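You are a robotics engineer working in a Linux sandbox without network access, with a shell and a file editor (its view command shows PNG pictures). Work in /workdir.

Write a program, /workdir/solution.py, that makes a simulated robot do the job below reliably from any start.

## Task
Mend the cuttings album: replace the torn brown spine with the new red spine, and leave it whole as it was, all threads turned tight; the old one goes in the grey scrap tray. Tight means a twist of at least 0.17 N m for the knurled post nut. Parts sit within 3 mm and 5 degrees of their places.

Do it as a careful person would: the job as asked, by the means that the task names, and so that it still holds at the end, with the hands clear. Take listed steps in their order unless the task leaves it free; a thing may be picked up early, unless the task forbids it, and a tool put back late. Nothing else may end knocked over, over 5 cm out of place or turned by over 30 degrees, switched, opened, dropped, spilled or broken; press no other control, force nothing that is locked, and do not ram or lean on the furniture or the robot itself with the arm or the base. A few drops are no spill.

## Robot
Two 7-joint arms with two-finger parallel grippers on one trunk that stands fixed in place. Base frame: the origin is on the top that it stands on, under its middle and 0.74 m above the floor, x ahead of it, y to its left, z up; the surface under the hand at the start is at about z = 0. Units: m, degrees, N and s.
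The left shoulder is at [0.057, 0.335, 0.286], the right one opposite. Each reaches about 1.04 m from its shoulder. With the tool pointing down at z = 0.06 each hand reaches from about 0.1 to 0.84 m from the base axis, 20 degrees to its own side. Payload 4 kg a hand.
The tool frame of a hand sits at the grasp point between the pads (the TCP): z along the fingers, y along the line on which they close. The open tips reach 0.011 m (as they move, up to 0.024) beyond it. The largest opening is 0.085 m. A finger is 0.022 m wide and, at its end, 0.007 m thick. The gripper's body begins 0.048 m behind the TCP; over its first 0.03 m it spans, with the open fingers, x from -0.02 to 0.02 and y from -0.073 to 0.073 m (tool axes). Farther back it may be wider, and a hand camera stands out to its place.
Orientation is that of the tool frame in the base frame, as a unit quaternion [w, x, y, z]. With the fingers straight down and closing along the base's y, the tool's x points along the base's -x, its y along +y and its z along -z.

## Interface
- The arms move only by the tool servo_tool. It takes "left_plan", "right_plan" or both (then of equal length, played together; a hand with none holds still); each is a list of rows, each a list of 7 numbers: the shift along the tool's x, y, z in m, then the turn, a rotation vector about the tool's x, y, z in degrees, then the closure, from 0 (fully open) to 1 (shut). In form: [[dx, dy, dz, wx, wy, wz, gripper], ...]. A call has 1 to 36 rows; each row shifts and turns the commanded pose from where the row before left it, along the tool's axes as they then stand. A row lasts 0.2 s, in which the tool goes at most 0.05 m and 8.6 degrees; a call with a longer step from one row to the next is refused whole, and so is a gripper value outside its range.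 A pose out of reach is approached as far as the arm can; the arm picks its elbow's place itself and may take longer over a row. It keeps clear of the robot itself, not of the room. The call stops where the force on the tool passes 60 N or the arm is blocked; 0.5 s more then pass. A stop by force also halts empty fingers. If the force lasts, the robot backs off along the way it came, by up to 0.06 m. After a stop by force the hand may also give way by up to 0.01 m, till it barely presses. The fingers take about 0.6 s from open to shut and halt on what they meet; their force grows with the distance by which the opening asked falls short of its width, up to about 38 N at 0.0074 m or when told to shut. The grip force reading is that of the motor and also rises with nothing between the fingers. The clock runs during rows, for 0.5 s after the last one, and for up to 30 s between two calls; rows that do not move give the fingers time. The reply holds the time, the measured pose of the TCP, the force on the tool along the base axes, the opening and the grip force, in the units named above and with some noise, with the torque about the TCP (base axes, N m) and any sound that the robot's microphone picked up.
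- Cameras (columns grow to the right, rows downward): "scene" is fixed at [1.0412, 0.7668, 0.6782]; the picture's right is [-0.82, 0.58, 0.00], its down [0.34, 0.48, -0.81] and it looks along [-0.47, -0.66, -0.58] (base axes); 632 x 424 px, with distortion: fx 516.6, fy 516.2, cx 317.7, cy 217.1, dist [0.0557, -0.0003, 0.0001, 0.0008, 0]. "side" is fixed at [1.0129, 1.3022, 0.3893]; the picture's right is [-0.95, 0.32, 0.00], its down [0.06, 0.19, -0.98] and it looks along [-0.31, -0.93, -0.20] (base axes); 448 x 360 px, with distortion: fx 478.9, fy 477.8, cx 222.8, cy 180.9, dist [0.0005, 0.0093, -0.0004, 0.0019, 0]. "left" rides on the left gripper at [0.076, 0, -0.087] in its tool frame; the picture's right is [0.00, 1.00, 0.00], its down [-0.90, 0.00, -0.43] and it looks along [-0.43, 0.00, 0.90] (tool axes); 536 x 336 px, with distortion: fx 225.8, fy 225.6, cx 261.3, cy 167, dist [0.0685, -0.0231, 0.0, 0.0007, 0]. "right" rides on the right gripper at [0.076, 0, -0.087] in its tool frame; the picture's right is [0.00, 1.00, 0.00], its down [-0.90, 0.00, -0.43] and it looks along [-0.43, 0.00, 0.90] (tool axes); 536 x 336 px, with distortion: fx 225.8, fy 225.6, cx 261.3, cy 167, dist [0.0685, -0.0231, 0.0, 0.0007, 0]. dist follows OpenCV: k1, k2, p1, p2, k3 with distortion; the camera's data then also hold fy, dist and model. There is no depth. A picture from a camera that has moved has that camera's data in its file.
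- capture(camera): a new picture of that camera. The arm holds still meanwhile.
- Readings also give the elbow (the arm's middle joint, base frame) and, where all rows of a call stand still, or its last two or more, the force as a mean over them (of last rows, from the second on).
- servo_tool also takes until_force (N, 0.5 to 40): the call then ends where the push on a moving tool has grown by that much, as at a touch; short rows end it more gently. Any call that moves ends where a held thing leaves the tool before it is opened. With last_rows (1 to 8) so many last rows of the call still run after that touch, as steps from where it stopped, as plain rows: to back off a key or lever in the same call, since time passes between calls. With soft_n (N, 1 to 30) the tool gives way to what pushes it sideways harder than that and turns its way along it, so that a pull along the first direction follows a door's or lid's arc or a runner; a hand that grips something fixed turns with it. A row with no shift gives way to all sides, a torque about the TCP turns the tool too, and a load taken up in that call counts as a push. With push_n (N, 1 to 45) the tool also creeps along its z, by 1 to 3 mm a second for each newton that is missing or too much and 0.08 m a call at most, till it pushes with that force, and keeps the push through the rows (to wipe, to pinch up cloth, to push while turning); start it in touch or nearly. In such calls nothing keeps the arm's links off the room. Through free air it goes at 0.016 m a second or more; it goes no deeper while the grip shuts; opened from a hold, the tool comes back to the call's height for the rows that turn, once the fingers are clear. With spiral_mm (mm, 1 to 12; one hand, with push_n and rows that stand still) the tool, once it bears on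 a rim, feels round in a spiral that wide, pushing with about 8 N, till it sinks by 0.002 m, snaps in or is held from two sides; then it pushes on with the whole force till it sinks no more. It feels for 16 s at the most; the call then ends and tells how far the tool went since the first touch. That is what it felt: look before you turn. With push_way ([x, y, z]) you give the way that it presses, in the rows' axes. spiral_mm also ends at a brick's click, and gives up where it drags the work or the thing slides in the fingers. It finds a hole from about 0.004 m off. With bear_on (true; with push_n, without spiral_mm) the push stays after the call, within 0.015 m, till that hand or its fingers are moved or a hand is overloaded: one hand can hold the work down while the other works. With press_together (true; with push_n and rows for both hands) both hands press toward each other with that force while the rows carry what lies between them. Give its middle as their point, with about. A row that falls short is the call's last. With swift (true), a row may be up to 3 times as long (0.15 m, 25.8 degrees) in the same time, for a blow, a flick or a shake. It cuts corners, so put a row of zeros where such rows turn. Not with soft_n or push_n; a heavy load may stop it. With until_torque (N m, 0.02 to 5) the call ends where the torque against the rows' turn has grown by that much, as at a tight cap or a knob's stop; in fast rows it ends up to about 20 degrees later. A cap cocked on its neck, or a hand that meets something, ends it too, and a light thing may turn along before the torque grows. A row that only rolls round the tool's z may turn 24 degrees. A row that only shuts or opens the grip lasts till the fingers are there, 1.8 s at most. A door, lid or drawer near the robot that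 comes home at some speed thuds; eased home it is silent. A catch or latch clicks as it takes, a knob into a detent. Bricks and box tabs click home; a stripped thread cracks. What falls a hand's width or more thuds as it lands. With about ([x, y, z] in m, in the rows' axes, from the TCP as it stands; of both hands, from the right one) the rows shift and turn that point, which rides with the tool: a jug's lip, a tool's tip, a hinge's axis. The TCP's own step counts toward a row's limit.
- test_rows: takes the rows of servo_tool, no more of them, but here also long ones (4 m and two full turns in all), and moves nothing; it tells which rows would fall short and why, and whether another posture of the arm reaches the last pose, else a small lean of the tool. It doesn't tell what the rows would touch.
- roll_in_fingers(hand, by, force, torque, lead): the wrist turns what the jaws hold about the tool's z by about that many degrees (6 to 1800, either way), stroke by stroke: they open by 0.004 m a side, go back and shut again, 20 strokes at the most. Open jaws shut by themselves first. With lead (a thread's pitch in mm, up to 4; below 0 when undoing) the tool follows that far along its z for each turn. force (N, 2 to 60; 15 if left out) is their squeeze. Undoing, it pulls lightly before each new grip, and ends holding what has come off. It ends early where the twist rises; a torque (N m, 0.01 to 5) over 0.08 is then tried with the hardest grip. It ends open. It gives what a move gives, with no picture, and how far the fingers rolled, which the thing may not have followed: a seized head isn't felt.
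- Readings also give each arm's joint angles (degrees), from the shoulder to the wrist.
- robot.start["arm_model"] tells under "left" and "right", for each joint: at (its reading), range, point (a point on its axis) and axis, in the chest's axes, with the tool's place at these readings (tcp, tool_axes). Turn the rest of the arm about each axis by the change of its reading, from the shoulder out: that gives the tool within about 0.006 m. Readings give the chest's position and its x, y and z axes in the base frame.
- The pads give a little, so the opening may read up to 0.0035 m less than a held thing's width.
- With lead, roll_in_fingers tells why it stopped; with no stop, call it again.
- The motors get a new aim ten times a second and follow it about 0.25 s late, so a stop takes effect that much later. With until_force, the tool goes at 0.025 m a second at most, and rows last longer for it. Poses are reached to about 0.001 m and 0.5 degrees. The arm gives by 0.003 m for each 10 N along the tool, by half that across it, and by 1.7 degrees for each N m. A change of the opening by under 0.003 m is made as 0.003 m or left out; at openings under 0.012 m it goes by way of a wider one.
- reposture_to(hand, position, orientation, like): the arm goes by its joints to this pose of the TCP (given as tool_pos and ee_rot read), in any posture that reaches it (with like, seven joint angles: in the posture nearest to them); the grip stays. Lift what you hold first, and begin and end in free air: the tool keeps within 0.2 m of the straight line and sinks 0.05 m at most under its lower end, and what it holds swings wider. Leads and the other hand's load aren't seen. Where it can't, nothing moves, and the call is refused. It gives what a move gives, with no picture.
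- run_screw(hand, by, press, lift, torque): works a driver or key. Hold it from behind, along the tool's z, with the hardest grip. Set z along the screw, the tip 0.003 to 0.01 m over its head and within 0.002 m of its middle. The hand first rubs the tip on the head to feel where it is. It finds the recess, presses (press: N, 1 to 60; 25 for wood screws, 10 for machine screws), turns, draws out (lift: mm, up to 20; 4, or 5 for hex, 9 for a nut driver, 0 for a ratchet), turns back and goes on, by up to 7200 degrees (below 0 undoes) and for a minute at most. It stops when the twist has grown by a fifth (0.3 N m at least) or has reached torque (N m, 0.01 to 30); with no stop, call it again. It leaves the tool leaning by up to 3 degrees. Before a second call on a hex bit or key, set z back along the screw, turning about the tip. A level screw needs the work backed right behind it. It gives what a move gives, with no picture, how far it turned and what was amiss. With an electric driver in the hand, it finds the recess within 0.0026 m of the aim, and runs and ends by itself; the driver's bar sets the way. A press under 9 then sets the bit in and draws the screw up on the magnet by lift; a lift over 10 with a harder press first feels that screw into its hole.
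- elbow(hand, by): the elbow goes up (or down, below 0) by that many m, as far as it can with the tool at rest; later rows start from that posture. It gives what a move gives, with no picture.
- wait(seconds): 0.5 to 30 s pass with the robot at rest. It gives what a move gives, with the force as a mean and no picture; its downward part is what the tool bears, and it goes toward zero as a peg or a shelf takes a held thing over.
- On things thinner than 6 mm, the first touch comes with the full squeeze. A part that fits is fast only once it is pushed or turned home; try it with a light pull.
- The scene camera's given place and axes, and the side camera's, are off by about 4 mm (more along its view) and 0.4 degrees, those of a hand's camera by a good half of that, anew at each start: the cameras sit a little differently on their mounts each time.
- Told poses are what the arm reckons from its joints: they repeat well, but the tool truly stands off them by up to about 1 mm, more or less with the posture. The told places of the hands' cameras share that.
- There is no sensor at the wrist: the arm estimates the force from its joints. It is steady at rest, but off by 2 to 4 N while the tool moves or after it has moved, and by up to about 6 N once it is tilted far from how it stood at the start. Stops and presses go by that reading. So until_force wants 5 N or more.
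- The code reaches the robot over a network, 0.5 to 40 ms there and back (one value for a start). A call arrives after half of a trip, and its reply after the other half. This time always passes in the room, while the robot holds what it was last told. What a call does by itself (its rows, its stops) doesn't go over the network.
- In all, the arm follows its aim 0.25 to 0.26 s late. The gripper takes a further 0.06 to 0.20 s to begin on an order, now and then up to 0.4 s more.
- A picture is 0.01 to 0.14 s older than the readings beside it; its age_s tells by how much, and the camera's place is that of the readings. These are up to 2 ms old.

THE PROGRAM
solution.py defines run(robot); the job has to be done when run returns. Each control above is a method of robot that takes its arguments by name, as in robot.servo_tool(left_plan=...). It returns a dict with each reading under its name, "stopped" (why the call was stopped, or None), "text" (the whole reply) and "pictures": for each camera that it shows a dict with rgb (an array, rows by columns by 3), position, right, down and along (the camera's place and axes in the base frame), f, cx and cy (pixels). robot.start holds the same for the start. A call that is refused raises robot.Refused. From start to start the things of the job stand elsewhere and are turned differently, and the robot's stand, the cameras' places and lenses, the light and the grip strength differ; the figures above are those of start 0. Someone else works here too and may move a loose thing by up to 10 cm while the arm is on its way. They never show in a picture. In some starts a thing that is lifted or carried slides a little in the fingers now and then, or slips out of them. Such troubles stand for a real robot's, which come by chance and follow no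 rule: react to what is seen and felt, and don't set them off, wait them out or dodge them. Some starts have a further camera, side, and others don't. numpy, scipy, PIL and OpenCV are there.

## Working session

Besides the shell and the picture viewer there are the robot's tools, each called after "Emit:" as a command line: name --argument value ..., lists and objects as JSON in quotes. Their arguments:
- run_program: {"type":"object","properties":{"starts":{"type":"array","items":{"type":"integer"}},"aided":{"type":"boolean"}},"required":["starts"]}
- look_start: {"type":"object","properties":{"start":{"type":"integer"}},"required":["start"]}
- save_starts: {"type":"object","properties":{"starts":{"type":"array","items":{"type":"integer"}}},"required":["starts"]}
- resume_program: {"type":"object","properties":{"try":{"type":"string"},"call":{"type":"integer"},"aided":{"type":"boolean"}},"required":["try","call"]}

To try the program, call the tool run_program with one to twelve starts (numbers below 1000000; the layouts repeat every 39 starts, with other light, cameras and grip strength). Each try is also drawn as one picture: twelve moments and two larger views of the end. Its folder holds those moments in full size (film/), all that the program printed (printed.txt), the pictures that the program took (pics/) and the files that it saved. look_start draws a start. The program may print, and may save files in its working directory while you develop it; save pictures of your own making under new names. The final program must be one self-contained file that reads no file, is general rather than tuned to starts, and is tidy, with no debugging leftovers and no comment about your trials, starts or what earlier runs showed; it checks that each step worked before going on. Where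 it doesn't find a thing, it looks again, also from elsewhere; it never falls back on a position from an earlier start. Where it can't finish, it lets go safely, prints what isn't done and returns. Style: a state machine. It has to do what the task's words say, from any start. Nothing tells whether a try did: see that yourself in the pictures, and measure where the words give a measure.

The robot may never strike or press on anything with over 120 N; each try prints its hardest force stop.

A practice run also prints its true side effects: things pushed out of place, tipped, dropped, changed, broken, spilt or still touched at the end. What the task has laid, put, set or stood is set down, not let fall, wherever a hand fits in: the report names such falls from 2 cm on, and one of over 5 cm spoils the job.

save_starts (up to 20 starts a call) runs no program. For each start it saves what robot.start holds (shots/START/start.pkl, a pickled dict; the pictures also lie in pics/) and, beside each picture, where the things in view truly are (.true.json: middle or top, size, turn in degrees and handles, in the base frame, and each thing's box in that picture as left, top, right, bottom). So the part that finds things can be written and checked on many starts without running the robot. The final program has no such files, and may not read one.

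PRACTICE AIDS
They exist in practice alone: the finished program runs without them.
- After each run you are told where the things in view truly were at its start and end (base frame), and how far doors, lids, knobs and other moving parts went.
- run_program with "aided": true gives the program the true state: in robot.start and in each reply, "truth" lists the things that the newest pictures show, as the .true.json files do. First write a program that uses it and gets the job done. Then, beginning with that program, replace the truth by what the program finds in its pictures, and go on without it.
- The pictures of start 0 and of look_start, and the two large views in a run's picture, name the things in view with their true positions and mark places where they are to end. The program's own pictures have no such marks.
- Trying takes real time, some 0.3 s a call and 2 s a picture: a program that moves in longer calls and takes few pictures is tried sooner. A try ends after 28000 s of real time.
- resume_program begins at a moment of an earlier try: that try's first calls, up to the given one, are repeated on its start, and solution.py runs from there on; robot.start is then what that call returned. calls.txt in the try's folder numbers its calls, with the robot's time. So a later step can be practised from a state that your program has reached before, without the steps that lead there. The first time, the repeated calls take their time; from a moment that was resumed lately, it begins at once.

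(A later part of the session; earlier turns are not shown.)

```bash
cd /workdir && cat src/g_hands.py
```

```text
# ---------------------------------------------------------------- handling

CARRY = 0.072  # height of a carried part's lowest edge, a little over the posts
NUT_START = 0.069  # height of a nut's top as it meets its thread
LEAD = 0.001  # of the posts' thread
FULL_TURN, LEAST_TURN = 1800, 1400  # degrees from a nut's start to its seat; tight much sooner, it has gone on askew


def carried(part, pose):
    """The part's pose when it is carried level over this place."""
    top = pose @ part.hold.top
    return shift(*top[:2, 3], CARRY + part.hold.height) @ spin(Z, heading(top)) @ inverse(part.hold.top)


class Hands:
    """Picks parts up and lays them down."""

    def __init__(self, eyes):
        self.eyes, self.album, self.source = eyes, eyes.album, None
        self.blocked, self.turned = collections.defaultdict(list), dict.fromkeys(eyes.nuts, FULL_TURN)

    @property
    def arm(self):
        return self.eyes.arm

    def choices(self, part):
        """The turns, leans and offsets with which a part may be taken."""
        if part.shape is NUT:
            return itertools.product(range(0, 360, 15), [0], [0] if part.where == "seat" else [0, 0.004, -0.004])
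        leans = (0, 6, -6, 12, -12, 18, -18) if part.shape.height > 0.02 else (0, 6, -6)
        if part is self.eyes.new and part.overturned:
            leans = [45]
        return itertools.product((0, 180), leans, (0, 0.02, -0.02, 0.04, -0.04, 0.06, -0.06))

    def crowding(self, part, grasp):
        """How likely the fingers are to meet something on their way down to a grasp."""
        half, tool = part.hold.width / 2 + 0.004, part.pose @ grasp
        tips = apply(tool, list(itertools.product((-0.012, 0, 0.012), (half, half + 0.008, -half, -half - 0.008),
                                                  [tip_reach(2 * half)])))
        count = sum(behind(tips, tool[:3, 3] + Z, other.shape, other.pose).sum() for other in self.eyes.others(part))
        tried = sum(max(0, 1 - gap(old, grasp)[0] / 0.04 - abs(wrap(2 * (heading(old) - heading(grasp)))) / 120)
                    for old in self.blocked[part])
        return 6 * np.sqrt(count) + 9 * tried

    def plan(self, part, goals, turning):
        """The arm and grasp that best suit taking a part to one of the goals, the first for choice.

        turning is 1 or -1 where the wrist needs room to do a nut up or to undo it.
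        """
        if part is self.eyes.new and part.overturned:
            goals = [part.pose]
        options = []
        for flip, lean, along in self.choices(part):
            grasp = part.grasp(flip, lean, along)
            awkward = self.crowding(part, grasp) + abs(lean) / 5 + 16 * abs(along) / part.shape.length
            for arm in self.eyes.cell.arms:
                ways = [sum(arm.strain(pose @ grasp) for pose in (goal, carried(part, goal))) + 6 * rank
                        for rank, goal in enumerate(goals)]
                cost = (min(ways) + sum(arm.strain(pose @ grasp) for pose in (part.pose, carried(part, part.pose)))
                        + abs(turning) * abs(arm.twist(part.pose @ grasp) + 30 * turning) / 60)
                options.append((cost + awkward + 0.6 * (arm is not self.arm), arm, (flip, lean, along)))
        return min(options, key=lambda option: option[0])[1:]

    def approach(self, part, goals, turning=0):
        """Bring open fingers down round a part, after a look at it; returns the grasp."""
        eyes = self.eyes
        for _ in range(5):
            (arm, choice), expected = self.plan(part, goals(), turning), part.pose
            eyes.use(arm)
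            hover = arm.nearer(shift(z=0.05) @ expected @ part.grasp(*choice))
            arm.travel(hover)
            views = [arm.look()]
            if part.carrier is self.album and not eyes.track(self.album, views):
                eyes.find(self.album)
            elif part.where != "seat" and not eyes.track(part, views):
                eyes.find(part)
            elif gap(expected, part.pose)[0] < 0.012:
                grasp, expected = part.grasp(*choice), part.pose
                if not self.descend(part, grasp):
                    self.blocked[part].append(grasp)
                elif part.where != "seat" or eyes.track(self.album, [arm.look()]) and gap(expected, part.pose)[0] < 0.003:
                    self.blocked[part].clear()
                    return grasp
                arm.move(hover, 0.01)
        raise Trouble(f"the fingers do not get down round the {part.name}")

    def descend(self, part, grasp):
        """Lower the open fingers to a grasp, narrowing them if they meet something; returns whether they got there."""
        arm, tool = self.arm, part.pose @ grasp
        span, slack = part.hold.width + 0.015 * abs(grasp[2, 1]), 0.0015 + 0.006 * abs(tool[2, 1])
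        arm.grip(span + 0.0115)
        arm.settle(shift(z=part.hold.depth + 0.01) @ tool)
        if arm.feel(tool) < slack:
            return True
        arm.grip(span + 0.005)
        return arm.feel(tool, 10) < slack

    def seize(self, part, grasp):
        """Close the fingers on a part that they stand round."""
        arm, self.source = self.arm, part.pose
        part.put(at_height(arm.pose @ inverse(grasp), self.source[2, 3]), arm, "hand")
        arm.load = part
        arm.grip(part.hold.width - 0.008)
        if arm.opening > part.hold.width * 1.15 + 0.002:
            self.release(self.source, None, "lost")
            raise Trouble(f"the fingers do not close on the {part.name}")

    def lift(self, part, grasp):
        """Take a part, raise it to carrying height and see how it sits in the fingers."""
        arm, start, where = self.arm, self.arm.pose, part.where
        self.seize(part, grasp)
        self.hoist()
        arm.move(arm.nearer(self.tool_for(carried(part, part.pose))), 0.01)
        view = arm.look()
        caught = where == "seat" and not self.eyes.track(self.album, [view]) and arm.reading("contact_force")[2] < -4.5
        if caught or not (self.eyes.track_held(part, view) or where == "seat"):
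            arm.move(shift(z=0.01) @ start, 0.01, until_force=10)
            arm.feel(start, 10)
            self.release(self.source, None, "lost")
            raise Trouble(f"the {part.name} does not come up as it should")

    def hoist(self):
        """Draw the held part straight up until it would clear the posts."""
        arm, part = self.arm, self.arm.load
        rise = POST_TOP + part.hold.depth + 0.004 - (part.pose @ part.hold.top)[2, 3]
        if rise > 0 and arm.feel(shift(z=rise) @ arm.pose, 15) < -0.003:
            raise Trouble(f"the {part.name} does not come free")

    def pick(self, part, goals, turning=0):
        self.lift(part, self.approach(part, goals, turning))

    def tool_for(self, pose):
        """Where the tool has to be for the held part to be at this pose."""
        return pose @ inverse(self.arm.load.local)

    def carry(self, pose):
        """Bring the held part to a pose, at carrying height unless it is nearly there."""
        part, goal = self.arm.load, self.arm.nearer(self.tool_for(pose))
        far = np.linalg.norm(goal[:2, 3] - self.arm.pose[:2, 3]) > 0.012
        self.arm.travel(goal, far * self.tool_for(carried(part, pose))[2, 3])

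    def align(self, place, tolerance):
        """Hold the part at a place over the album, measuring both in the same picture."""
        arm, part = self.arm, self.arm.load
        ends = np.outer([1, -1], X * min(POST_X, part.shape.length / 2))
        for _ in range(5):
            self.carry(self.album.pose @ place)
            arm.settle(self.tool_for(self.album.pose @ place))
            view = arm.look()
            self.eyes.track_held(part, view)
            seen = self.eyes.follow(self.album, view)
            miss = np.abs(apply(part.pose, ends) - apply(self.album.pose @ place, ends))[:, :2].max()
            if seen and miss < tolerance:
                return
        if not seen or miss > 0.004:
            raise Trouble(f"the {part.name} cannot be lined up with the album")

    def lower(self, place, slack):
        """Lower the held part until it bears; returns whether that is within slack of the place."""
        goal = self.tool_for(shift(z=-0.003) @ place)
        return self.arm.feel(goal) < 0.003 + slack or self.arm.feel(goal, 11) < 0.003 + slack

    def release(self, pose, carrier, where, away=None):
        """Open the fingers on a part that lies at this pose and draw the hand away, upwards as a rule."""
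        arm, part = self.arm, self.arm.load
        arm.load = None
        arm.grip(arm.opening + 0.012)
        part.put(pose, carrier, where)
        away = max(0.05, 0.11 - arm.pose[2, 3]) * Z if away is None else away
        arm.move(arm.nearer(shift(*away) @ arm.pose), 0.015)

    def park(self):
        """Lay the held part in its waiting place on the album, or back where it lay if it is overturned."""
        part = self.arm.load
        if part.overturned:
            self.carry(shift(z=0.008) @ self.source)
            self.lower(self.source, 0.005)
            return self.release(part.pose, None, "lost")
        self.align(carried(part, part.park), 0.003)
        above = shift(z=0.008) @ self.album.pose @ part.park
        self.carry(above)
        if not self.lower(self.album.pose @ part.park, 0.005):
            raise Trouble(f"something is in the way of the {part.name}")
        self.release(self.album.pose @ part.park, self.album, "park")

    def turn_over(self):
        """Stand the held, overturned spine on its end between the posts, and take it again from its proper side."""
        eyes, album, spine, first = self.eyes, self.album, self.arm.load, self.arm
        end = np.sign(inverse(spine.local)[:3, :3] @ -Z)[0]  # the end that the hand leans towards goes up
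        grasp = shift(z=-0.002) @ spine.shape.holds[0].grasp(90 - 90 * end, 45)
        stands = [album.pose @ shift(0, 0.012, COVER_TOP + spine.shape.length / 2) @ spin(Z, yaw) @ spin(Y, -90 * end)
                  @ shift(*-spine.shape.centre) for yaw in range(0, 360, 10)]

        def effort(pose, arm):
            onward = min(arm.strain(album.pose @ place @ grasp) for place in (spine.park, spine.seat))
            return first.strain(self.tool_for(pose)) + arm.strain(pose @ grasp) + onward + (arm is not first)

        stand, second = min(itertools.product(stands, eyes.cell.arms), key=lambda way: effort(*way))
        self.carry(shift(z=CARRY - COVER_TOP) @ stand)
        eyes.track_held(spine, first.look())
        first.settle(self.tool_for(shift(z=0.008) @ stand))
        if not self.lower(stand, 0.005):
            raise Trouble(f"the {spine.name} cannot be stood on the album")
        self.release(stand, album, "loose", -0.07 * first.pose[:3, 2])
        first.travel(first.nearer(at_height(first.pose, HIGH)))
        eyes.use(second)
        second.grip(0.07)
        second.travel(spine.pose @ grasp @ shift(z=-0.07), HIGH)
        eyes.track(spine, [second.look()])
        second.move(spine.pose @ grasp, 0.01)
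        second.settle(spine.pose @ grasp)
        spine.hold = spine.shape.holds[0]
        self.seize(spine, grasp)
        second.move(shift(z=CARRY - COVER_TOP) @ second.pose, 0.01)

    def thread(self, seat):
        """Lower the held part over the posts, down to its seat."""
        part = self.arm.load
        above = at_height(seat, POST_TOP + part.shape.thickness + 0.004)
        if part.shape.height > 0.02:
            self.align(carried(part, seat), 0.003)
        for x, y in ((0, 0), *CROSS):
            self.align(above, 0.0006)
            aside = shift(0.0012 * x, 0.0012 * y)
            self.arm.settle(self.tool_for(self.album.pose @ aside @ above))
            if self.lower(self.album.pose @ aside @ seat, 0.0025):
                return
            self.hoist()
        raise Trouble(f"the {part.name} does not go over the posts")

    def take_off(self, part):
        """Move a part from the posts to its waiting place."""
        if part.where == "park":
            return
        grasp = self.approach(part, lambda: [self.album.pose @ part.park], -(part.shape is NUT))
        if part.shape is NUT and part.where == "seat":
            self.unscrew(part)
        self.lift(part, grasp)
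        self.park()
        self.eyes.confirm(part)

    def put_on(self, part):
        """Move a flat part onto the posts."""
        if part.where == "seat":
            return
        self.pick(part, lambda: [self.album.pose @ part.seat])
        self.thread(part.seat)
        self.release(self.album.pose @ part.seat, self.album, "seat")
        self.eyes.confirm(part)

    def turn_nut(self, nut, degrees, **options):
        """One run of strokes; returns why it stopped, or else leaves the tool's axis on the post for the next."""
        arm = self.arm
        rolled, stopped = arm.roll(degrees, lead=np.copysign(1000 * LEAD, degrees), **options)
        self.turned[nut] += rolled
        if "nothing" in stopped:
            nut.where = "lost"
            raise Trouble("there is no nut between the fingers")
        if not stopped:
            top = NUT_START - LEAD * np.clip(self.turned[nut], 0, LEAST_TURN) / 360
            tool = at_height(nut.pose, top) @ nut.grasp(0, 0, 0)
            arm.settle(plumb(frame((*tool[:2, 3], min(tool[2, 3], arm.pose[2, 3])), arm.pose[:3, :3])))
        return stopped

    def unscrew(self, nut):
        """Undo a nut until it hangs in the fingers."""
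        if not any("come off" in self.turn_nut(nut, -1800, force=25) for _ in range(6)):
            raise Trouble("a nut does not come off its post")
        nut.put(at_height(nut.pose, NUT_START), self.album)
        self.turned[nut] = 0

    def screw_on(self, nut):
        """Start a nut on its post and turn it tight."""
        if nut.where == "seat":
            self.approach(nut, lambda: [nut.pose], 1)
        else:
            self.pick(nut, lambda: [self.album.pose @ nut.seat], 1)
            if abs(nut.local[0, 3]) > 0.003:  # too far off the tool's axis to be turned
                self.park()
                self.pick(nut, lambda: [self.album.pose @ nut.seat], 1)
            self.thread(at_height(nut.seat, NUT_START))
            self.arm.load, self.turned[nut] = None, 0
            nut.put(self.album.pose @ nut.seat, self.album, "seat")
        stops = (self.turn_nut(nut, degrees, force=15, torque=0.35) for degrees in (300, 1800, 1800, 1800, 1800))
        if not any("rose to the torque" in stopped or "too hard" in stopped for stopped in stops):
            nut.where = "lost"
            raise Trouble("a nut does not catch its thread")
        self.arm.grip(0.04)
        self.arm.move(self.arm.nearer(shift(z=0.04) @ self.arm.pose), 0.015)
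        if self.turned[nut] < LEAST_TURN:
            self.take_off(nut)
            raise Trouble("a nut went on askew")
        nut.where = "tight"
        self.eyes.confirm(nut)

    def let_go(self):
        """After trouble: lay down what is held, open the fingers and lift the hand."""
        arm, part = self.arm, self.arm.load
        if arm.holding:
            try:
                self.hoist()
                return self.park()
            except Trouble:
                if arm.holding:
                    arm.feel(shift(z=-part.pose[2, 3]) @ arm.pose)
        if part:
            self.release(part.pose, None, "lost")
        else:
            arm.grip(max(arm.asked, min(arm.opening + 0.01, 0.04)))
            arm.move(arm.nearer(at_height(arm.pose, max(arm.pose[2, 3], 0.12))), 0.01)
```

```bash
cd /workdir && cat src/h_job.py
```

```text
# ---------------------------------------------------------------- the job

class State(enum.Enum):
    SURVEY = "finding the album, the new spine and the tray"
    UNDO_NUTS = "taking the post nuts off"
    LIFT_BAR = "taking the clamp bar off"
    LIFT_STRIP = "taking the packing strip off"
    SCRAP_OLD = "putting the brown spine in the tray"
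    FIT_SPINE = "fitting the red spine"
    FIT_STRIP = "putting the packing strip back"
    FIT_BAR = "putting the clamp bar back"
    DO_UP_NUTS = "turning the post nuts tight"
    INSPECT = "checking the finished album"
    RECOVER = "clearing the hand after trouble"
    GIVE_UP = "leaving the rest undone"
    DONE = "done"


class Job:
    """The state machine: each state does one step, checks it and names the next."""

    ATTEMPTS = 6

    def __init__(self, robot):
        self.cell = Cell(robot)
        self.eyes = Eyes(self.cell)
        self.hands = Hands(self.eyes)
        self.failed, self.failures = State.SURVEY, collections.Counter()

    def run(self):
        state = State.SURVEY
        while state is not State.DONE:
            try:
                state = getattr(self, state.name.lower())()
            except Trouble as trouble:
                print(f"Trouble while {state.value}: {trouble}.")
                if state is State.GIVE_UP:
                    return
                if state is not State.RECOVER:
                    self.failed = State.DO_UP_NUTS if state is State.INSPECT else state
                self.failures[self.failed] += 1
                state = State.RECOVER if self.failures[self.failed] <= self.ATTEMPTS else State.GIVE_UP

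    def survey(self):
        eyes = self.eyes
        for arm in self.cell.arms:
            arm.face_forward()
            if self.failures:
                arm.park()
        views = eyes.overview()
        for thing in (eyes.album, eyes.new, eyes.tray):
            spots = eyes.sightings(thing, views, shift(0.3), 0.85)
            if not spots:
                raise Trouble(f"the {thing.name} is nowhere to be seen")
            thing.put(spots[0] @ thing.rests[0])
        for arm in self.cell.arms[::-1]:
            eyes.calibrate(arm)
        eyes.work_area = (eyes.album.pose[:2, 3] + eyes.new.pose[:2, 3]) / 2
        return State.UNDO_NUTS

    def undo_nuts(self):
        for nut in self.eyes.nuts:
            self.hands.take_off(nut)
        return State.LIFT_BAR

    def lift_bar(self):
        self.hands.take_off(self.eyes.bar)
        return State.LIFT_STRIP

    def lift_strip(self):
        self.hands.take_off(self.eyes.strip)
        return State.SCRAP_OLD

    def scrap_old(self):
        eyes, hands, old, tray = self.eyes, self.hands, self.eyes.old, self.eyes.tray

        def places():
            level = inverse(old.hold.top)
            inside = shift(0, 0.002 - apply(level, old.shape.centre)[1], 0.004 + old.hold.height) @ level
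            both = [tray.pose @ spin(Z, yaw) @ inside for yaw in (0, 180)]
            return sorted(both, key=lambda place: abs(wrap(heading(place) - heading(old.pose))))

        if old.where == "tray":
            return State.FIT_SPINE
        eyes.find(tray)
        hands.pick(old, places)
        arm = hands.arm
        place = min(places(), key=lambda place: arm.strain(hands.tool_for(place)) + gap(place, old.pose)[1] / 60)
        place = inverse(tray.pose) @ place
        short = 0.1 * np.sign(apply(inverse(tray.pose), old.pose[:3, 3])[0])
        for _ in range(3):
            beside = [carried(old, tray.pose @ shift(short, y) @ place) for y in (0.04, -0.04)]
            hands.carry(min(beside, key=lambda pose: arm.strain(hands.tool_for(pose))))
            view, expected = arm.look(), tray.pose
            eyes.track_held(old, view)
            if eyes.follow(tray, view) and gap(expected, tray.pose)[0] < 0.012:
                break
        else:
            raise Trouble("the tray does not stay where it was seen")
        hands.carry(carried(old, tray.pose @ place))
        hands.carry(shift(z=0.03) @ tray.pose @ place)
        if not hands.lower(tray.pose @ place, 0.008):
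            raise Trouble("the brown spine does not go into the tray")
        settling = np.eye(4) if old.overturned else shift(0, -0.008, -0.034) @ ON_ITS_EDGES
        hands.release(tray.pose @ place @ settling, None, "tray")
        eyes.confirm(old)
        return State.FIT_SPINE

    def fit_spine(self):
        hands, new, album = self.hands, self.eyes.new, self.eyes.album
        if new.where == "seat":
            return State.FIT_STRIP
        if new.where == "unknown":
            self.eyes.find(new)
        parked, steep = new.where == "park", abs(new.pose[2, 1]) > 0.35
        places = [new.seat] if parked else [new.park, new.seat] if steep else [new.seat, new.park]
        hands.pick(new, lambda: [album.pose @ place for place in places])
        if new.overturned:
            hands.turn_over()
        to_seat, to_park = (hands.arm.strain(hands.tool_for(carried(new, album.pose @ place))) for place in (new.seat, new.park))
        askew = abs(new.local[2, 1]) > 0.1 or abs(new.local[2, 0]) > 0.5
        if not parked and to_park < to_seat + 10 and (askew or to_seat > to_park + 10):
            hands.park()
            return State.FIT_SPINE
        hands.thread(new.seat @ spin(X, -1.5))
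        hands.release(album.pose @ new.seat, album, "seat")
        self.eyes.confirm(new)
        return State.FIT_STRIP

    def fit_strip(self):
        self.hands.put_on(self.eyes.strip)
        return State.FIT_BAR

    def fit_bar(self):
        self.hands.put_on(self.eyes.bar)
        return State.DO_UP_NUTS

    def do_up_nuts(self):
        for nut in self.eyes.nuts:
            if nut.where != "tight":
                self.hands.screw_on(nut)
        return State.INSPECT

    def inspect(self):
        eyes = self.eyes
        eyes.find(eyes.album)
        for nut in eyes.nuts:
            eyes.confirm(nut)
        for arm in self.cell.arms:
            arm.park()
        print("The album is mended.")
        return State.DONE

    def recover(self):
        eyes = self.eyes
        if eyes.arm:
            self.hands.let_go()
        if self.failed is not State.SURVEY:
            eyes.find(eyes.album)
            for part in eyes.parts:
                if part.where == "lost":
                    eyes.find(part)
        return self.failed

    def give_up(self):
        steps = list(State)
        print("Not done: " + "; ".join(step.value for step in steps[steps.index(self.failed):steps.index(State.RECOVER)]) + ".")
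        if self.eyes.arm:
            self.hands.let_go()
        for arm in self.cell.arms:
            arm.park()
        return State.DONE


def run(robot):
    Job(robot).run()
```

```bash
cd /workdir && ls; ls -d */ | head -30; cat dev/overlay.py dev/flip.py dev/drop.py dev/mk.sh dev/rr.py
```

```text
__pycache__
bak
dev
pics
runs
shots
solution.py
src
start0
tmp
__pycache__/
bak/
dev/
pics/
runs/
shots/
src/
start0/
tmp/


# ================================================================ dev overlay
import pickle, time, traceback
_LOG = open('log.txt', 'w'); _REC = []; _J = [None]; _N = [0]
def _ps(P):
    e = Rotation.from_matrix(P[:3, :3]).as_euler('ZYX', degrees=True); return '%.1f %.1f %.1f y%.1f p%.1f r%.1f' % (*(P[:3, 3] * 1e3), *e)
def _log(*a):
    t = _J[0].cell.readings['clock'] if _J[0] else 0
    _LOG.write('%6.1f #%d ' % (t, _N[0]) + ' '.join(str(x) for x in a) + '\n'); _LOG.flush()
def _wrap(cls, name, before=None, after=None):
    f = getattr(cls, name)
    def g(self, *a, **k):
        if before: before(self, *a, **k)
        r = f(self, *a, **k)
        if after: after(r, self, *a, **k)
        return r
    setattr(cls, name, g)
_MOV = open('moves.txt', 'w'); _AIM = [None]
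def _aimed(self, poses, **o): _AIM[0] = poses[-1]
_wrap(Arm, 'play', before=_aimed)
def _called(r, self, name, **k):
    _N[0] += 1
    if name != 'capture':
        a = self.arms['right' in (k.get('hand') or '') or 'right_plan' in k]
        _MOV.write('%d %.1f %s %s n%d | %s | e %s | J %s el %s F %s w%.1f %s\n' % (_N[0], r['clock'], name[:5], a.side[0], len(k.get(a.side + '_plan', [])), _ps(a.pose @ FINGERS_DOWN), _ps(inverse(_AIM[0]) @ a.pose) if name == 'servo_tool' else '', np.round(a.reading('joint angles')).astype(int), np.round(a.reading('elbow'), 2), a.reading('contact_force'), a.opening * 1e3, [l for l in r['text'].split('\n') if not l.startswith(('left_', 'right_', 'chest', 'clock')) or 'short' in l])); _MOV.flush()
    if name == 'roll_in_fingers' or r.get('stopped'):
        s = k.get('hand') or ('left' if 'left_plan' in k else 'right')
        _log('  ', name[:5], s[0], r.get('fingers rolled', ''), (r.get('stopped') or '')[:70], 'z%.1f w%.1f' % (r[s + '_tool_pos'][2] * 1e3, r[s + '_grip_width'] * 1e3), 'F', r[s + '_contact_force'], 'J3,7 %.0f %.0f' % (r[s + '_joint angles'][2], r[s + '_joint angles'][6]))
    for l in r.get('text', '').split('\n'):
        if 'sound' in l.lower() or 'heard' in l.lower(): _log('   SOUND', l[:120])
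    if r.get('truth') and name == 'capture': _REC.append(('truth', _N[0], r['truth']))
_wrap(Cell, 'call', after=_called)
def _looked(v, self):
    v.n = _N[0]; _REC.append(('view', v.n, dict(side=self.side, told=v.told.copy(), mount=v.mount.copy(), tool=self.pose, opening=self.opening, focal=v.focal, centre=v.centre, dist=v.dist)))
_wrap(Arm, 'look', after=_looked)
_NAMES = {id(globals()[k]): k for k in ('ALBUM', 'TRAY', 'NUT', 'BAR', 'STRIP', 'BROWN_SPINE', 'RED_SPINE')}
def _fitted(r, self, thing, views, guess, spread, slide=0.0, reach=12):
    _REC.append(('fit', _N[0], dict(shape=_NAMES[id(thing.shape)], views=[getattr(v, 'n', None) for v in views], mount=views[0].mount.copy(), guess=guess, spread=thing.spread(*spread), slide=slide, reach=reach, others=[(_NAMES[id(o.shape)], guess @ o.local if o.carrier is thing else o.pose) for o in self.others(thing)], pose=r[0], score=r[1])))
    _log('   fit%d' % (len(_REC) - 1), thing.name.split()[0 if 'spine' in thing.name else -1], thing.where, '%.2f' % r[1], 'd', _ps(inverse(guess) @ r[0]))
_wrap(Eyes, 'fit', after=_fitted)
_wrap(Eyes, 'identify', after=lambda r, s, t, v, p: _log('  identify', t.name, r, t.where, _ps(t.pose), 'cpu%.0f' % time.process_time()))
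_wrap(Eyes, 'track_held', after=lambda r, s, p, v: _log('  held', p.name, r, _ps(FINGERS_DOWN @ p.local), 'w%.1f' % (s.arm.opening * 1e3)))
_wrap(Eyes, 'calibrate', after=lambda r, s, a: _log('  calibrated', a.side, _ps(a.mount), '| album', _ps(s.album.pose)))
_wrap(Hands, 'plan', after=lambda r, s, p, g, t: _log('  plan', p.name, r[0].side, r[1]))
_wrap(Hands, 'lower', after=lambda r, s, place, slack: _log('  lowered', r, _ps(inverse(place) @ s.arm.load.pose)))
_wrap(Hands, 'release', before=lambda s, pose, c, w, *a: _log('  release', s.arm.load.name, w))
_wrap(Hands, 'turn_over', before=lambda s: _log('  TURN_OVER', _ps(s.source)), after=lambda r, s: _log('  turned', s.arm.side))
_wrap(Hands, 'approach', after=lambda r, s, p, *a: _log('  around', p.name, _ps(inverse(p.pose) @ s.arm.pose @ inverse(r))))
def _dump():
    pickle.dump(_REC, open('rec.pkl', 'wb'))
for _s in State:
    if _s is not State.DONE: _wrap(Job, _s.name.lower(), before=lambda s, _s=_s: (_log(_s.name), _dump()))
_print = print
def print(*a):
    _log('PRINT', *a); _print('%.0f' % _J[0].cell.readings['clock'], *a)
def run(robot):
    _J[0] = job = Job(robot)
    try: job.run()
    except Exception: _log(traceback.format_exc()); _print(traceback.format_exc()[-600:])
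    _log('END'); _dump()


# ================================================================ dev: practise recovery of overturned spines
_RNG = [None]; _MODE = [None]; _DROPS = collections.Counter()
def _lifting(self, part, grasp):
    if _RNG[0] is None: _RNG[0] = np.random.default_rng(int(abs(self.album.pose[:3].sum()) * 1e7))
    _MODE[0] = None
    if part.shape.height > 0.02 and not part.overturned and _DROPS[part] < (3 if part is self.eyes.new else 1):
        _MODE[0] = _RNG[0].random()
_wrap(Hands, 'lift', before=_lifting)
_play = Arm.play
def _dropping(self, poses, **o):
    r, m = _RNG[0], _MODE[0]
    if self.load and m and len(poses) > 1 and not o and self.pose[2, 3] > 0.1 and (np.hypot(*(poses[-1][:2, 3] - self.pose[:2, 3])) > 0.015 or abs(wrap(heading(poses[-1]) - heading(self.pose))) > 15) and r.random() < 0.7:
        k = r.integers(1, len(poses))
        _MODE[0] = None; part, asked = self.load, self.asked; _DROPS[part] += 1
        _play(self, list(poses[:k])); back = self.pose
        roll = r.choice([-45, 45, 45, 35])
        try: self.move(self.nearer(part.pose @ spin(X, roll) @ inverse(part.local)))
        except Trouble: pass
        _log('  DROP', part.name, 'in album frame', _ps(inverse(_J[0].eyes.album.pose) @ part.pose))
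        self.load = None; self.asked = 0.085; _play(self, [self.pose]); self.move(shift(z=0.03) @ back)
        self.asked = asked; self.load = part; _play(self, [self.pose])
        return _play(self, list(poses[k:]), **o)
    return _play(self, poses, **o)
Arm.play = _dropping


# ================================================================ dev: practise recovery by letting parts go at random
_RNG = [None]; _MODE = [None]; _DROPS = collections.Counter()
def _lifting(self, part, grasp):
    if _RNG[0] is None: _RNG[0] = np.random.default_rng(int(abs(self.album.pose[:3].sum()) * 1e7))
    r = _RNG[0]; _MODE[0] = None
    if sum(_DROPS.values()) < 7 and _DROPS[part] < 2 and r.random() < (0.6 if part.shape.height > 0.02 else 0.42):
        _MODE[0] = r.choice(['hoist', 'carry', 'end'], p=[.1, .78, .12])
_wrap(Hands, 'lift', before=_lifting)
_play = Arm.play
def _dropping(self, poses, **o):
    r, m = _RNG[0], _MODE[0]
    if self.load and m and len(poses) > 2:
        way = poses[-1][:3, 3] - self.pose[:3, 3]; k = None
        if m == 'hoist' and o and way[2] > 0: k = r.integers(len(poses) // 2, len(poses))
        if m == 'carry' and not o and np.hypot(*way[:2]) > 0.015 and r.random() < 0.6: k = r.integers(1, len(poses))
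        if m != 'hoist' and o and way[2] < 0 and self.load.shape is not NUT: k = 1
        if k is not None:
            _MODE[0] = None; part, asked = self.load, self.asked; _DROPS[part] += 1
            _play(self, list(poses[:k]), **o)
            _log('  DROP', part.name, m, 'in album frame', _ps(inverse(_J[0].eyes.album.pose) @ part.pose))
            self.load = None; self.asked = self.opening + 0.007; _play(self, [self.pose]); _play(self, [self.pose])
            self.asked = asked; self.load = part; _play(self, [self.pose])
            return _play(self, list(poses[k:]), **o)
    return _play(self, poses, **o)
Arm.play = _dropping
#!/bin/sh
cd /workdir; cat src/*.py dev/overlay.py $1 > solution.py; python3 -m py_compile solution.py && cp -r src bak/src_$(date +%d_%H%M%S); wc -l solution.py
"""helpers to replay the recorded views and fits of a run"""
exec(open('/workdir/dev/v1.py').read())
import json,re
class Run:
    def __init__(s,name):
        s.dir=glob.glob(f'/workdir/runs/{name}*')[0]; s.rec=pickle.load(open(s.dir+'/rec.pkl','rb'))
        s.v={c:d for k,c,d in s.rec if k=='view'}
        s.files={}; s.wood={side:wood_tone(np.array(Image.open(f'{s.dir}/pics/000_{side}.png').convert('RGB'),np.float32)) for side in('left','right')}
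        for side in('left','right'):
            fs=sorted(glob.glob(f'{s.dir}/pics/*_{side}.png'),key=lambda f:int(os.path.basename(f).split('_')[0]))[1:]
            cs=[c for c,d in s.v.items() if d['side']==side]
            s.files.update(zip(cs,fs))
    def view(s,c,mount=None):
        d=s.v[c]; T=d['told']
        p=dict(rgb=np.array(Image.open(s.files[c]).convert('RGB')),right=T[:3,0],down=T[:3,1],along=T[:3,2],position=T[:3,3],f=d['focal'][0],fy=d['focal'][1],cx=d['centre'][0]+.5,cy=d['centre'][1]+.5,dist=d['dist'])
        v=View(p,d['mount'] if mount is None else mount,s.wood[d['side']]); v.tool=d['tool']; v.opening=d['opening']; v.n=c
        return v.hide(d['tool'],finger_hulls(d['opening']))
    def fit(s,i):
        f=dict(s.rec[i][2]); f['shape']=globals()[f['shape']]; f['others']=[(globals()[n],p) for n,p in f['others']]
        f['views']=[s.view(c,f['mount']) for c in f['views'] if c is not None]; return f
    def show(s,i,k=2,pose=None):
        f=s.fit(i); return [draw(v,[(f['shape'],f['pose'] if pose is None else pose,f['others'])],k) for v in f['views']]
    def redo(s,i,**kw):
        f=s.fit(i); f.update(kw); return measure(f['views'],f['shape'],f['guess'],f['spread'],f['slide']*(f['shape'] is not NUT),f['others'],f['reach'])
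```

```bash
cd /workdir/runs && d=$(ls -d 018_start72*); grep -a -n "TURN_OVER\|PRINT\|turned\|DROP" $d/log.txt | head -30; awk '$1>=415 && $1<=470' $d/moves.txt | cut -c1-230
```

```text
88: 616.4 #239   DROP brown spine in album frame -63.2 -2.0 106.1 y4.8 p0.3 r-40.6
89: 620.9 #242 PRINT Trouble while putting the brown spine in the tray: the brown spine slipped out of the fingers.
211: 780.7 #358   DROP red spine in album frame 228.8 109.6 104.1 y-166.2 p-0.2 r34.2
212: 785.5 #361 PRINT Trouble while fitting the red spine: the red spine slipped out of the fingers.
242: 854.7 #415   TURN_OVER 626.2 231.5 -1.4 y-96.1 p0.2 r-178.1
255: 881.4 #436 PRINT Trouble while fitting the red spine: the left arm did not get through: it fell short.
266: 915.3 #461 PRINT Trouble while fitting the red spine: the left arm did not get through: it fell short.
285: 987.9 #509 PRINT Trouble while fitting the red spine: the left arm did not get through: it fell short.
296:1032.7 #541 PRINT Trouble while fitting the red spine: the left arm did not get through: it fell short.
307:1073.5 #572 PRINT Trouble while fitting the red spine: the left arm did not get through: it fell short.
334:1193.3 #657 PRINT Trouble while fitting the red spine: the left arm did not get through: it fell short.
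336:1193.3 #657 PRINT Not done: fitting the red spine; putting the packing strip back; putting the clamp bar back; turning the post nuts tight; checking the finished album.
416 856.1 servo l n4 | 645.4 211.8 230.2 y-96.4 p45.0 r-0.5 | e 0.5 0.0 0.2 y0.0 p-0.1 r0.1 | J [  32   56    3   47   38   97 -116] el [0.36 0.15 0.52] F [1.8, 2.7, 0.0] w3.6 ["left joints allow a turn about the tool's z of: [300
417 858.0 servo l n7 | 644.8 210.1 229.6 y-96.5 p0.3 r0.3 | e -1.2 -0.4 0.4 y0.1 p0.3 r-0.3 | J [   6   44  -13   57   10   80 -101] el [0.35 0.31 0.59] F [1.6, 0.3, -0.1] w3.6 ["left joints allow a turn about the tool's z of: [30
418 859.7 servo l n6 | 560.7 55.8 230.5 y-113.8 p0.2 r0.3 | e 0.6 0.2 -0.9 y0.1 p-0.1 r0.0 | J [  20   40  -18   64   12   77 -103] el [0.32 0.24 0.61] F [0.4, 0.6, -0.5] w3.6 ["left joints allow a turn about the tool's z of: [310
419 861.4 servo l n6 | 552.6 41.1 230.6 y-157.6 p0.3 r0.3 | e 0.6 -0.5 -0.2 y-0.4 p0.1 r-0.1 | J [ 16  42 -29  64  20  78 -65] el [0.33 0.26 0.6 ] F [0.2, 1.0, -0.2] w3.6 ["left joints allow a turn about the tool's z of: [260.0, -
420 862.5 elbow l n0 | 552.0 40.4 230.5 y-158.1 p0.3 r0.3 | e  | J [ 19  41 -23  64  16  77 -62] el [0.32 0.25 0.61] F [0.7, -0.1, -0.5] w3.6 ['left hand out of reach, approached as far as the arm can: row 1']
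421 864.0 servo l n5 | 545.5 28.1 230.5 y165.3 p0.2 r0.3 | e 0.1 -0.6 -0.2 y-0.1 p0.0 r-0.2 | J [ 17  43 -31  64  21  79 -30] el [0.33 0.25 0.6 ] F [-0.3, 0.5, 0.1] w3.6 ["left joints allow a turn about the tool's z of: [230.0, -1
422 865.0 elbow l n0 | 545.5 27.7 230.4 y165.5 p0.1 r0.5 | e  | J [ 20  41 -23  64  15  78 -27] el [0.32 0.24 0.6 ] F [-0.4, -0.1, 0.3] w3.6 ['left hand out of reach, approached as far as the arm can: row 1']
423 866.5 servo l n5 | 537.9 14.9 230.5 y128.4 p-0.0 r-0.1 | e -0.3 0.1 -0.3 y0.0 p-0.1 r0.2 | J [ 19  43 -31  63  21  79   5] el [0.33 0.24 0.6 ] F [0.3, 0.2, -0.6] w3.6 ["left joints allow a turn about the tool's z of: [190.0, -
424 868.2 elbow l n0 | 537.9 14.8 230.3 y128.6 p-0.0 r-0.1 | e  | J [32 39 -3 64  2 77 17] el [0.29 0.19 0.61] F [0.0, 0.2, 0.3] w3.6 ['left hand out of reach, approached as far as the arm can: row 1']
425 869.8 servo l n5 | 530.9 2.0 230.1 y91.5 p-0.0 r0.2 | e -0.2 0.2 -0.0 y0.2 p-0.0 r-0.1 | J [ 30  40 -10  63   7  77  50] el [0.3  0.2  0.61] F [0.4, 0.9, 0.7] w3.6 ["left joints allow a turn about the tool's z of: [140.0, -250
426 871.3 servo l n5 | 524.9 -11.0 230.2 y55.1 p0.1 r0.1 | e -0.5 -0.7 -0.2 y-0.3 p0.1 r-0.1 | J [ 27  42 -19  62  12  78  81] el [0.31 0.21 0.6 ] F [-0.6, 0.6, 0.8] w3.6 ["left joints allow a turn about the tool's z of: [110.0, -
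427 873.2 servo l n7 | 523.6 -11.7 230.7 y54.5 p-45.4 r-0.1 | e 0.1 -0.0 -1.1 y0.2 p-0.1 r0.1 | J [56 50 -1 60 42 91 60] el [0.24 0.06 0.56] F [1.9, 1.8, 0.2] w3.6 ["left joints allow a turn about the tool's z of: [120.0, -260.0]"
428 874.0 servo l n1 | 524.2 -11.2 209.3 y54.9 p-45.2 r-0.6 | e 0.7 -0.2 0.6 y-0.1 p0.1 r0.3 | J [56 51 -1 62 42 88 58] el [0.25 0.06 0.55] F [2.3, 1.8, 0.0] w3.6 ["left joints allow a turn about the tool's z of: [120.0, -260.0]"]
430 875.4 servo l n2 | 524.1 -12.9 179.7 y56.9 p-45.3 r0.1 | e -0.2 -0.1 0.4 y-0.2 p-0.1 r-0.2 | J [56 55 -1 60 41 88 56] el [0.26 0.05 0.53] F [2.2, 2.9, 2.2] w3.6 ["left joints allow a turn about the tool's z of: [130.0, -260.0]
431 876.1 servo l n1 | 523.0 -13.2 179.3 y56.2 p-45.3 r0.1 | e 0.7 0.7 0.0 y0.4 p-0.1 r0.3 | J [56 54 -1 61 42 88 56] el [0.25 0.05 0.53] F [2.4, 2.6, 2.8] w3.6 ["left joints allow a turn about the tool's z of: [130.0, -260.0]"]
432 876.8 servo l n1 | 524.2 -12.9 180.5 y56.9 p-45.1 r0.1 | e -0.8 -0.2 -0.2 y-0.1 p0.0 r-0.2 | J [56 55 -1 60 41 88 56] el [0.25 0.05 0.53] F [2.1, 2.6, 1.8] w3.6 ["left joints allow a turn about the tool's z of: [130.0, -260.0]
433 877.5 servo l n1 | 524.1 -12.9 180.3 y56.7 p-45.1 r0.1 | e -0.6 -0.1 -0.1 y0.0 p0.1 r-0.1 | J [56 55 -1 60 41 88 56] el [0.25 0.05 0.53] F [2.1, 2.6, 2.0] w3.6 ["left joints allow a turn about the tool's z of: [130.0, -260.0]"
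434 879.2 servo l n6 | 523.5 -13.2 169.6 y56.7 p-45.2 r0.2 | e -0.4 0.2 -0.7 y0.0 p-0.0 r-0.2 | J [56 56 -1 60 41 88 55] el [0.26 0.04 0.52] F [0.8, 2.9, 4.4] w3.6 ["left joints allow a turn about the tool's z of: [130.0, -280.0]"
435 880.1 servo l n1 | 523.4 -13.2 168.3 y57.2 p-45.0 r-0.5 | e 1.0 0.1 0.9 y-0.4 p0.2 r0.3 | J [56 55 -1 61 41 87 55] el [0.26 0.04 0.53] F [1.5, 1.7, 2.6] w16.0 ["left joints allow a turn about the tool's z of: [130.0, -280.0]"]
436 881.4 servo l n5 | 506.1 -41.1 201.3 y57.2 p-45.0 r-0.5 | e -0.3 -0.5 23.5 y0.0 p0.0 r0.0 | J [59 55 -1 54 40 94 57] el [0.24 0.04 0.52] F [1.6, 2.2, 1.7] w16.0 ['left hand out of reach, approached as far as the arm can: row 4
437 882.3 servo l n1 | 506.1 -41.0 201.3 y57.2 p-45.0 r-0.5 | e -0.1 0.1 0.1 y0.0 p0.0 r0.0 | J [59 55 -1 54 40 94 57] el [0.24 0.04 0.52] F [1.4, 2.2, 1.8] w26.0 ["left joints allow a turn about the tool's z of: [120.0, 0.0]"]
438 883.0 servo l n1 | 506.1 -41.0 201.4 y57.2 p-45.0 r-0.5 | e -0.1 -0.0 -0.1 y0.0 p0.0 r0.0 | J [59 55 -1 54 40 94 57] el [0.24 0.04 0.52] F [1.4, 2.2, 1.8] w26.0 ["left joints allow a turn about the tool's z of: [120.0, 0.0]"]
439 883.7 servo l n1 | 505.2 -40.9 229.6 y57.2 p-44.9 r-0.5 | e 0.6 0.8 -0.0 y-0.0 p0.1 r0.0 | J [59 54 -1 52 41 96 59] el [0.24 0.04 0.53] F [1.2, 2.4, 1.7] w26.0 ["left joints allow a turn about the tool's z of: [120.0, -190.0]"
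440 885.6 servo l n6 | 506.8 -41.5 230.5 y56.9 p0.1 r0.2 | e 0.0 -0.9 -0.5 y0.3 p0.1 r-0.2 | J [ 31  42 -19  61  13  79  76] el [0.3  0.19 0.6 ] F [0.0, 0.4, 1.1] w26.0 ["left joints allow a turn about the tool's z of: [110.0, -28
441 887.2 servo l n5 | 502.3 -19.2 230.6 y92.4 p-0.3 r-0.0 | e -0.3 -0.0 -0.3 y-0.2 p-0.4 r0.1 | J [ 33  39 -11  66   7  76  44] el [0.28 0.19 0.62] F [0.9, 0.7, 1.3] w26.0 ["left joints allow a turn about the tool's z of: [150.0,
442 888.7 servo l n5 | 497.2 3.2 230.2 y127.7 p0.3 r-0.2 | e -0.9 0.1 -0.1 y-0.1 p0.3 r0.2 | J [35 35 -3 71  2 73 14] el [0.26 0.2  0.63] F [0.2, 0.9, 0.2] w26.0 ["left joints allow a turn about the tool's z of: [190.0, -220.0]"]
443 890.0 servo l n4 | 494.2 19.9 229.6 y155.7 p-0.1 r0.2 | e 0.1 0.2 0.4 y0.2 p-0.1 r-0.2 | J [37 34  3 74 -2 72 -9] el [0.25 0.19 0.64] F [0.8, 0.1, 1.2] w26.0 ["left joints allow a turn about the tool's z of: [220.0, -200.0]"]
444 890.9 servo l n1 | 494.6 20.1 199.8 y156.0 p-0.1 r-0.1 | e 0.4 -0.1 0.2 y-0.2 p-0.1 r0.1 | J [ 37  35   3  77  -2  68 -10] el [0.26 0.19 0.63] F [0.9, -0.1, 1.0] w26.0 ["left joints allow a turn about the tool's z of: [230.0, 
446 892.4 servo l n5 | 489.3 18.3 200.9 y121.1 p-0.2 r-0.1 | e -0.1 0.0 -1.1 y0.2 p-0.1 r0.1 | J [33 35 -6 78  4 68 20] el [0.27 0.2  0.63] F [-0.5, 1.7, 1.8] w26.0 ["left joints allow a turn about the tool's z of: [190.0, -240.0]
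447 893.7 servo l n4 | 485.1 16.4 198.6 y93.4 p-0.0 r0.2 | e 0.3 0.1 1.2 y0.2 p0.0 r-0.2 | J [ 30  35 -11  78   7  67  45] el [0.27 0.21 0.63] F [-0.5, 0.6, 1.1] w26.0 ["left joints allow a turn about the tool's z of: [170.0, -270
448 895.0 servo l n4 | 481.2 15.3 200.1 y65.8 p0.1 r-0.1 | e -0.2 -0.1 -0.3 y0.1 p0.1 r0.1 | J [ 26  36 -18  78  12  68  68] el [0.28 0.23 0.63] F [0.3, 0.0, 1.4] w26.0 ["left joints allow a turn about the tool's z of: [140.0, -29
449 895.9 servo l n2 | 481.0 14.7 139.3 y65.9 p0.0 r0.0 | e 0.4 -0.2 0.7 y-0.1 p0.0 r0.0 | J [ 26  40 -18  84  13  59  67] el [0.3  0.22 0.61] F [0.5, -0.2, 0.7] w26.0 ["left joints allow a turn about the tool's z of: [140.0, -300
451 898.1 servo l n3 | 480.1 14.6 229.8 y65.9 p-0.0 r-0.2 | e 0.5 0.8 0.2 y-0.0 p-0.0 r0.2 | J [ 26  34 -19  76  11  72  69] el [0.27 0.23 0.64] F [0.9, 0.5, 0.3] w26.0 ["left joints allow a turn about the tool's z of: [140.0, -29
452 900.4 servo l n5 | 500.5 15.7 230.9 y102.8 p0.0 r0.0 | e 0.3 -0.7 -1.1 y0.1 p0.0 r-0.1 | J [ 30  35 -10  72   6  74  37] el [0.27 0.21 0.63] F [-0.3, -0.5, 1.5] w26.0 ["left joints allow a turn about the tool's z of: [170.0, -
453 901.9 servo l n5 | 519.0 17.4 229.7 y140.1 p-0.2 r-0.2 | e -0.6 0.1 0.2 y-0.4 p-0.2 r0.1 | J [33 37 -2 68  1 75  5] el [0.27 0.2  0.62] F [-0.8, 0.2, 0.8] w26.0 ["left joints allow a turn about the tool's z of: [200.0, -210.0]
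454 903.4 servo l n5 | 539.3 18.2 229.4 y176.7 p0.1 r0.1 | e 0.1 0.2 0.5 y-0.0 p0.1 r-0.2 | J [ 36  39   7  65  -4  76 -27] el [0.28 0.18 0.61] F [-0.3, 0.3, 1.7] w26.0 ["left joints allow a turn about the tool's z of: [230.0, -17
455 904.7 servo l n4 | 554.9 20.0 229.9 y-154.0 p0.0 r0.0 | e 0.2 -0.6 0.1 y0.2 p0.0 r-0.0 | J [ 38  41  13  61  -9  79 -52] el [0.28 0.16 0.6 ] F [-0.3, 0.9, 1.1] w26.0 ["left joints allow a turn about the tool's z of: [260.0, -1
456 906.0 servo l n4 | 570.8 19.8 230.7 y-124.2 p0.0 r0.0 | e -0.5 0.4 -0.7 y-0.1 p0.0 r-0.0 | J [ 41  44  22  57 -15  82 -78] el [0.29 0.14 0.59] F [-0.9, -0.7, 0.5] w26.0 ["left joints allow a turn about the tool's z of: [280.0,
457 909.1 servo l n13 | 571.2 20.8 230.4 y-166.2 p-89.7 r41.9 | e -0.4 0.2 -0.6 y0.2 p0.2 r0.0 | J [  1  78 -12  41 -64 111 -60] el [0.47 0.33 0.37] F [-0.7, -2.8, -0.2] w26.0 ["left joints allow a turn about the tool's z of: [240
458 912.0 servo l n12 | 570.3 20.0 200.8 y27.8 p-89.9 r-152.2 | e 1.2 -0.1 0.6 y-0.0 p-0.1 r0.1 | J [  1  81 -12  40 -64 111 -58] el [0.48 0.33 0.35] F [-0.9, -2.7, 1.5] w26.0 ["left joints allow a turn about the tool's z of: [240
460 912.7 servo l n1 | 570.2 19.9 230.0 y-124.3 p-90.0 r0.0 | e 0.0 -0.0 0.1 y0.0 p0.1 r-0.0 | J [  1  78 -13  41 -64 111 -60] el [0.47 0.33 0.38] F [-1.6, -3.4, -1.0] w26.0 ["left joints allow a turn about the tool's z of: [250.0
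461 915.3 servo l n9 | 540.3 24.1 230.1 y-163.6 p-82.8 r24.2 | e 38.2 38.9 -74.8 y-11.1 p-15.6 r-34.5 | J [  0  92 -85  21   5 117 -80] el [0.48 0.34 0.28] F [-1.8, -3.2, 0.1] w26.0 ['left hand out of reach, approached as far as t
462 916.4 servo l n1 | 540.3 24.1 230.1 y-163.6 p-82.8 r24.2 | e 0.0 0.0 0.0 y0.0 p0.0 r0.0 | J [  0  92 -84  21   5 117 -80] el [0.48 0.34 0.28] F [-1.8, -3.1, 0.2] w35.9 ["left joints allow a turn about the tool's z of: [260.0, 
463 917.1 servo l n1 | 540.3 24.1 230.1 y-163.6 p-82.8 r24.2 | e 0.0 0.0 0.0 y0.0 p0.0 r0.0 | J [  0  92 -84  21   5 117 -80] el [0.48 0.34 0.28] F [-1.8, -3.0, 0.2] w35.9 ["left joints allow a turn about the tool's z of: [260.0, 
464 920.2 servo l n12 | 540.4 24.3 230.9 y-163.8 p0.1 r0.4 | e 0.2 -0.2 -0.8 y0.2 p0.1 r-0.4 | J [  7  52 -63  64  44  87 -76] el [0.39 0.3  0.55] F [1.1, 1.1, 0.9] w35.9 ["left joints allow a turn about the tool's z of: [260.0, -
465 922.8 elbow l n0 | 540.5 24.2 230.2 y-163.8 p-0.0 r0.3 | e  | J [ 30  39  -5  65   3  76 -50] el [0.29 0.2  0.61] F [0.4, 0.2, 0.6] w35.9 ['left hand out of reach, approached as far as the arm can: row 1']
466 924.5 servo l n6 | 494.5 20.2 230.3 y156.1 p-0.0 r-0.1 | e 0.2 -0.2 -0.2 y-0.4 p-0.0 r0.1 | J [ 27  35 -14  74   9  73 -18] el [0.27 0.22 0.63] F [1.2, -0.7, 0.9] w35.9 ["left joints allow a turn about the tool's z of: [220.0,
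467 926.0 servo l n1 | 495.0 19.0 199.5 y155.4 p0.1 r-0.0 | e 1.1 0.7 0.5 y0.3 p0.1 r0.0 | J [ 27  36 -14  77   9  68 -18] el [0.28 0.22 0.63] F [-1.1, -0.2, 0.5] w35.9 ["left joints allow a turn about the tool's z of: [220.0, -20
469 927.3 servo l n4 | 490.8 18.1 199.3 y125.7 p0.1 r0.1 | e -0.1 -0.6 0.2 y-0.2 p-0.0 r-0.1 | J [ 24  37 -22  77  14  68   8] el [0.29 0.24 0.62] F [1.0, 0.7, 0.1] w35.9 ["left joints allow a turn about the tool's z of: [200.0, -
470 928.6 servo l n4 | 484.5 16.5 199.7 y95.6 p0.0 r-0.2 | e -0.2 1.2 -0.2 y0.0 p-0.0 r0.2 | J [ 20  38 -29  78  18  69  34] el [0.3  0.25 0.62] F [0.2, -0.1, 0.5] w35.9 ["left joints allow a turn about the tool's z of: [170.0, -2
```

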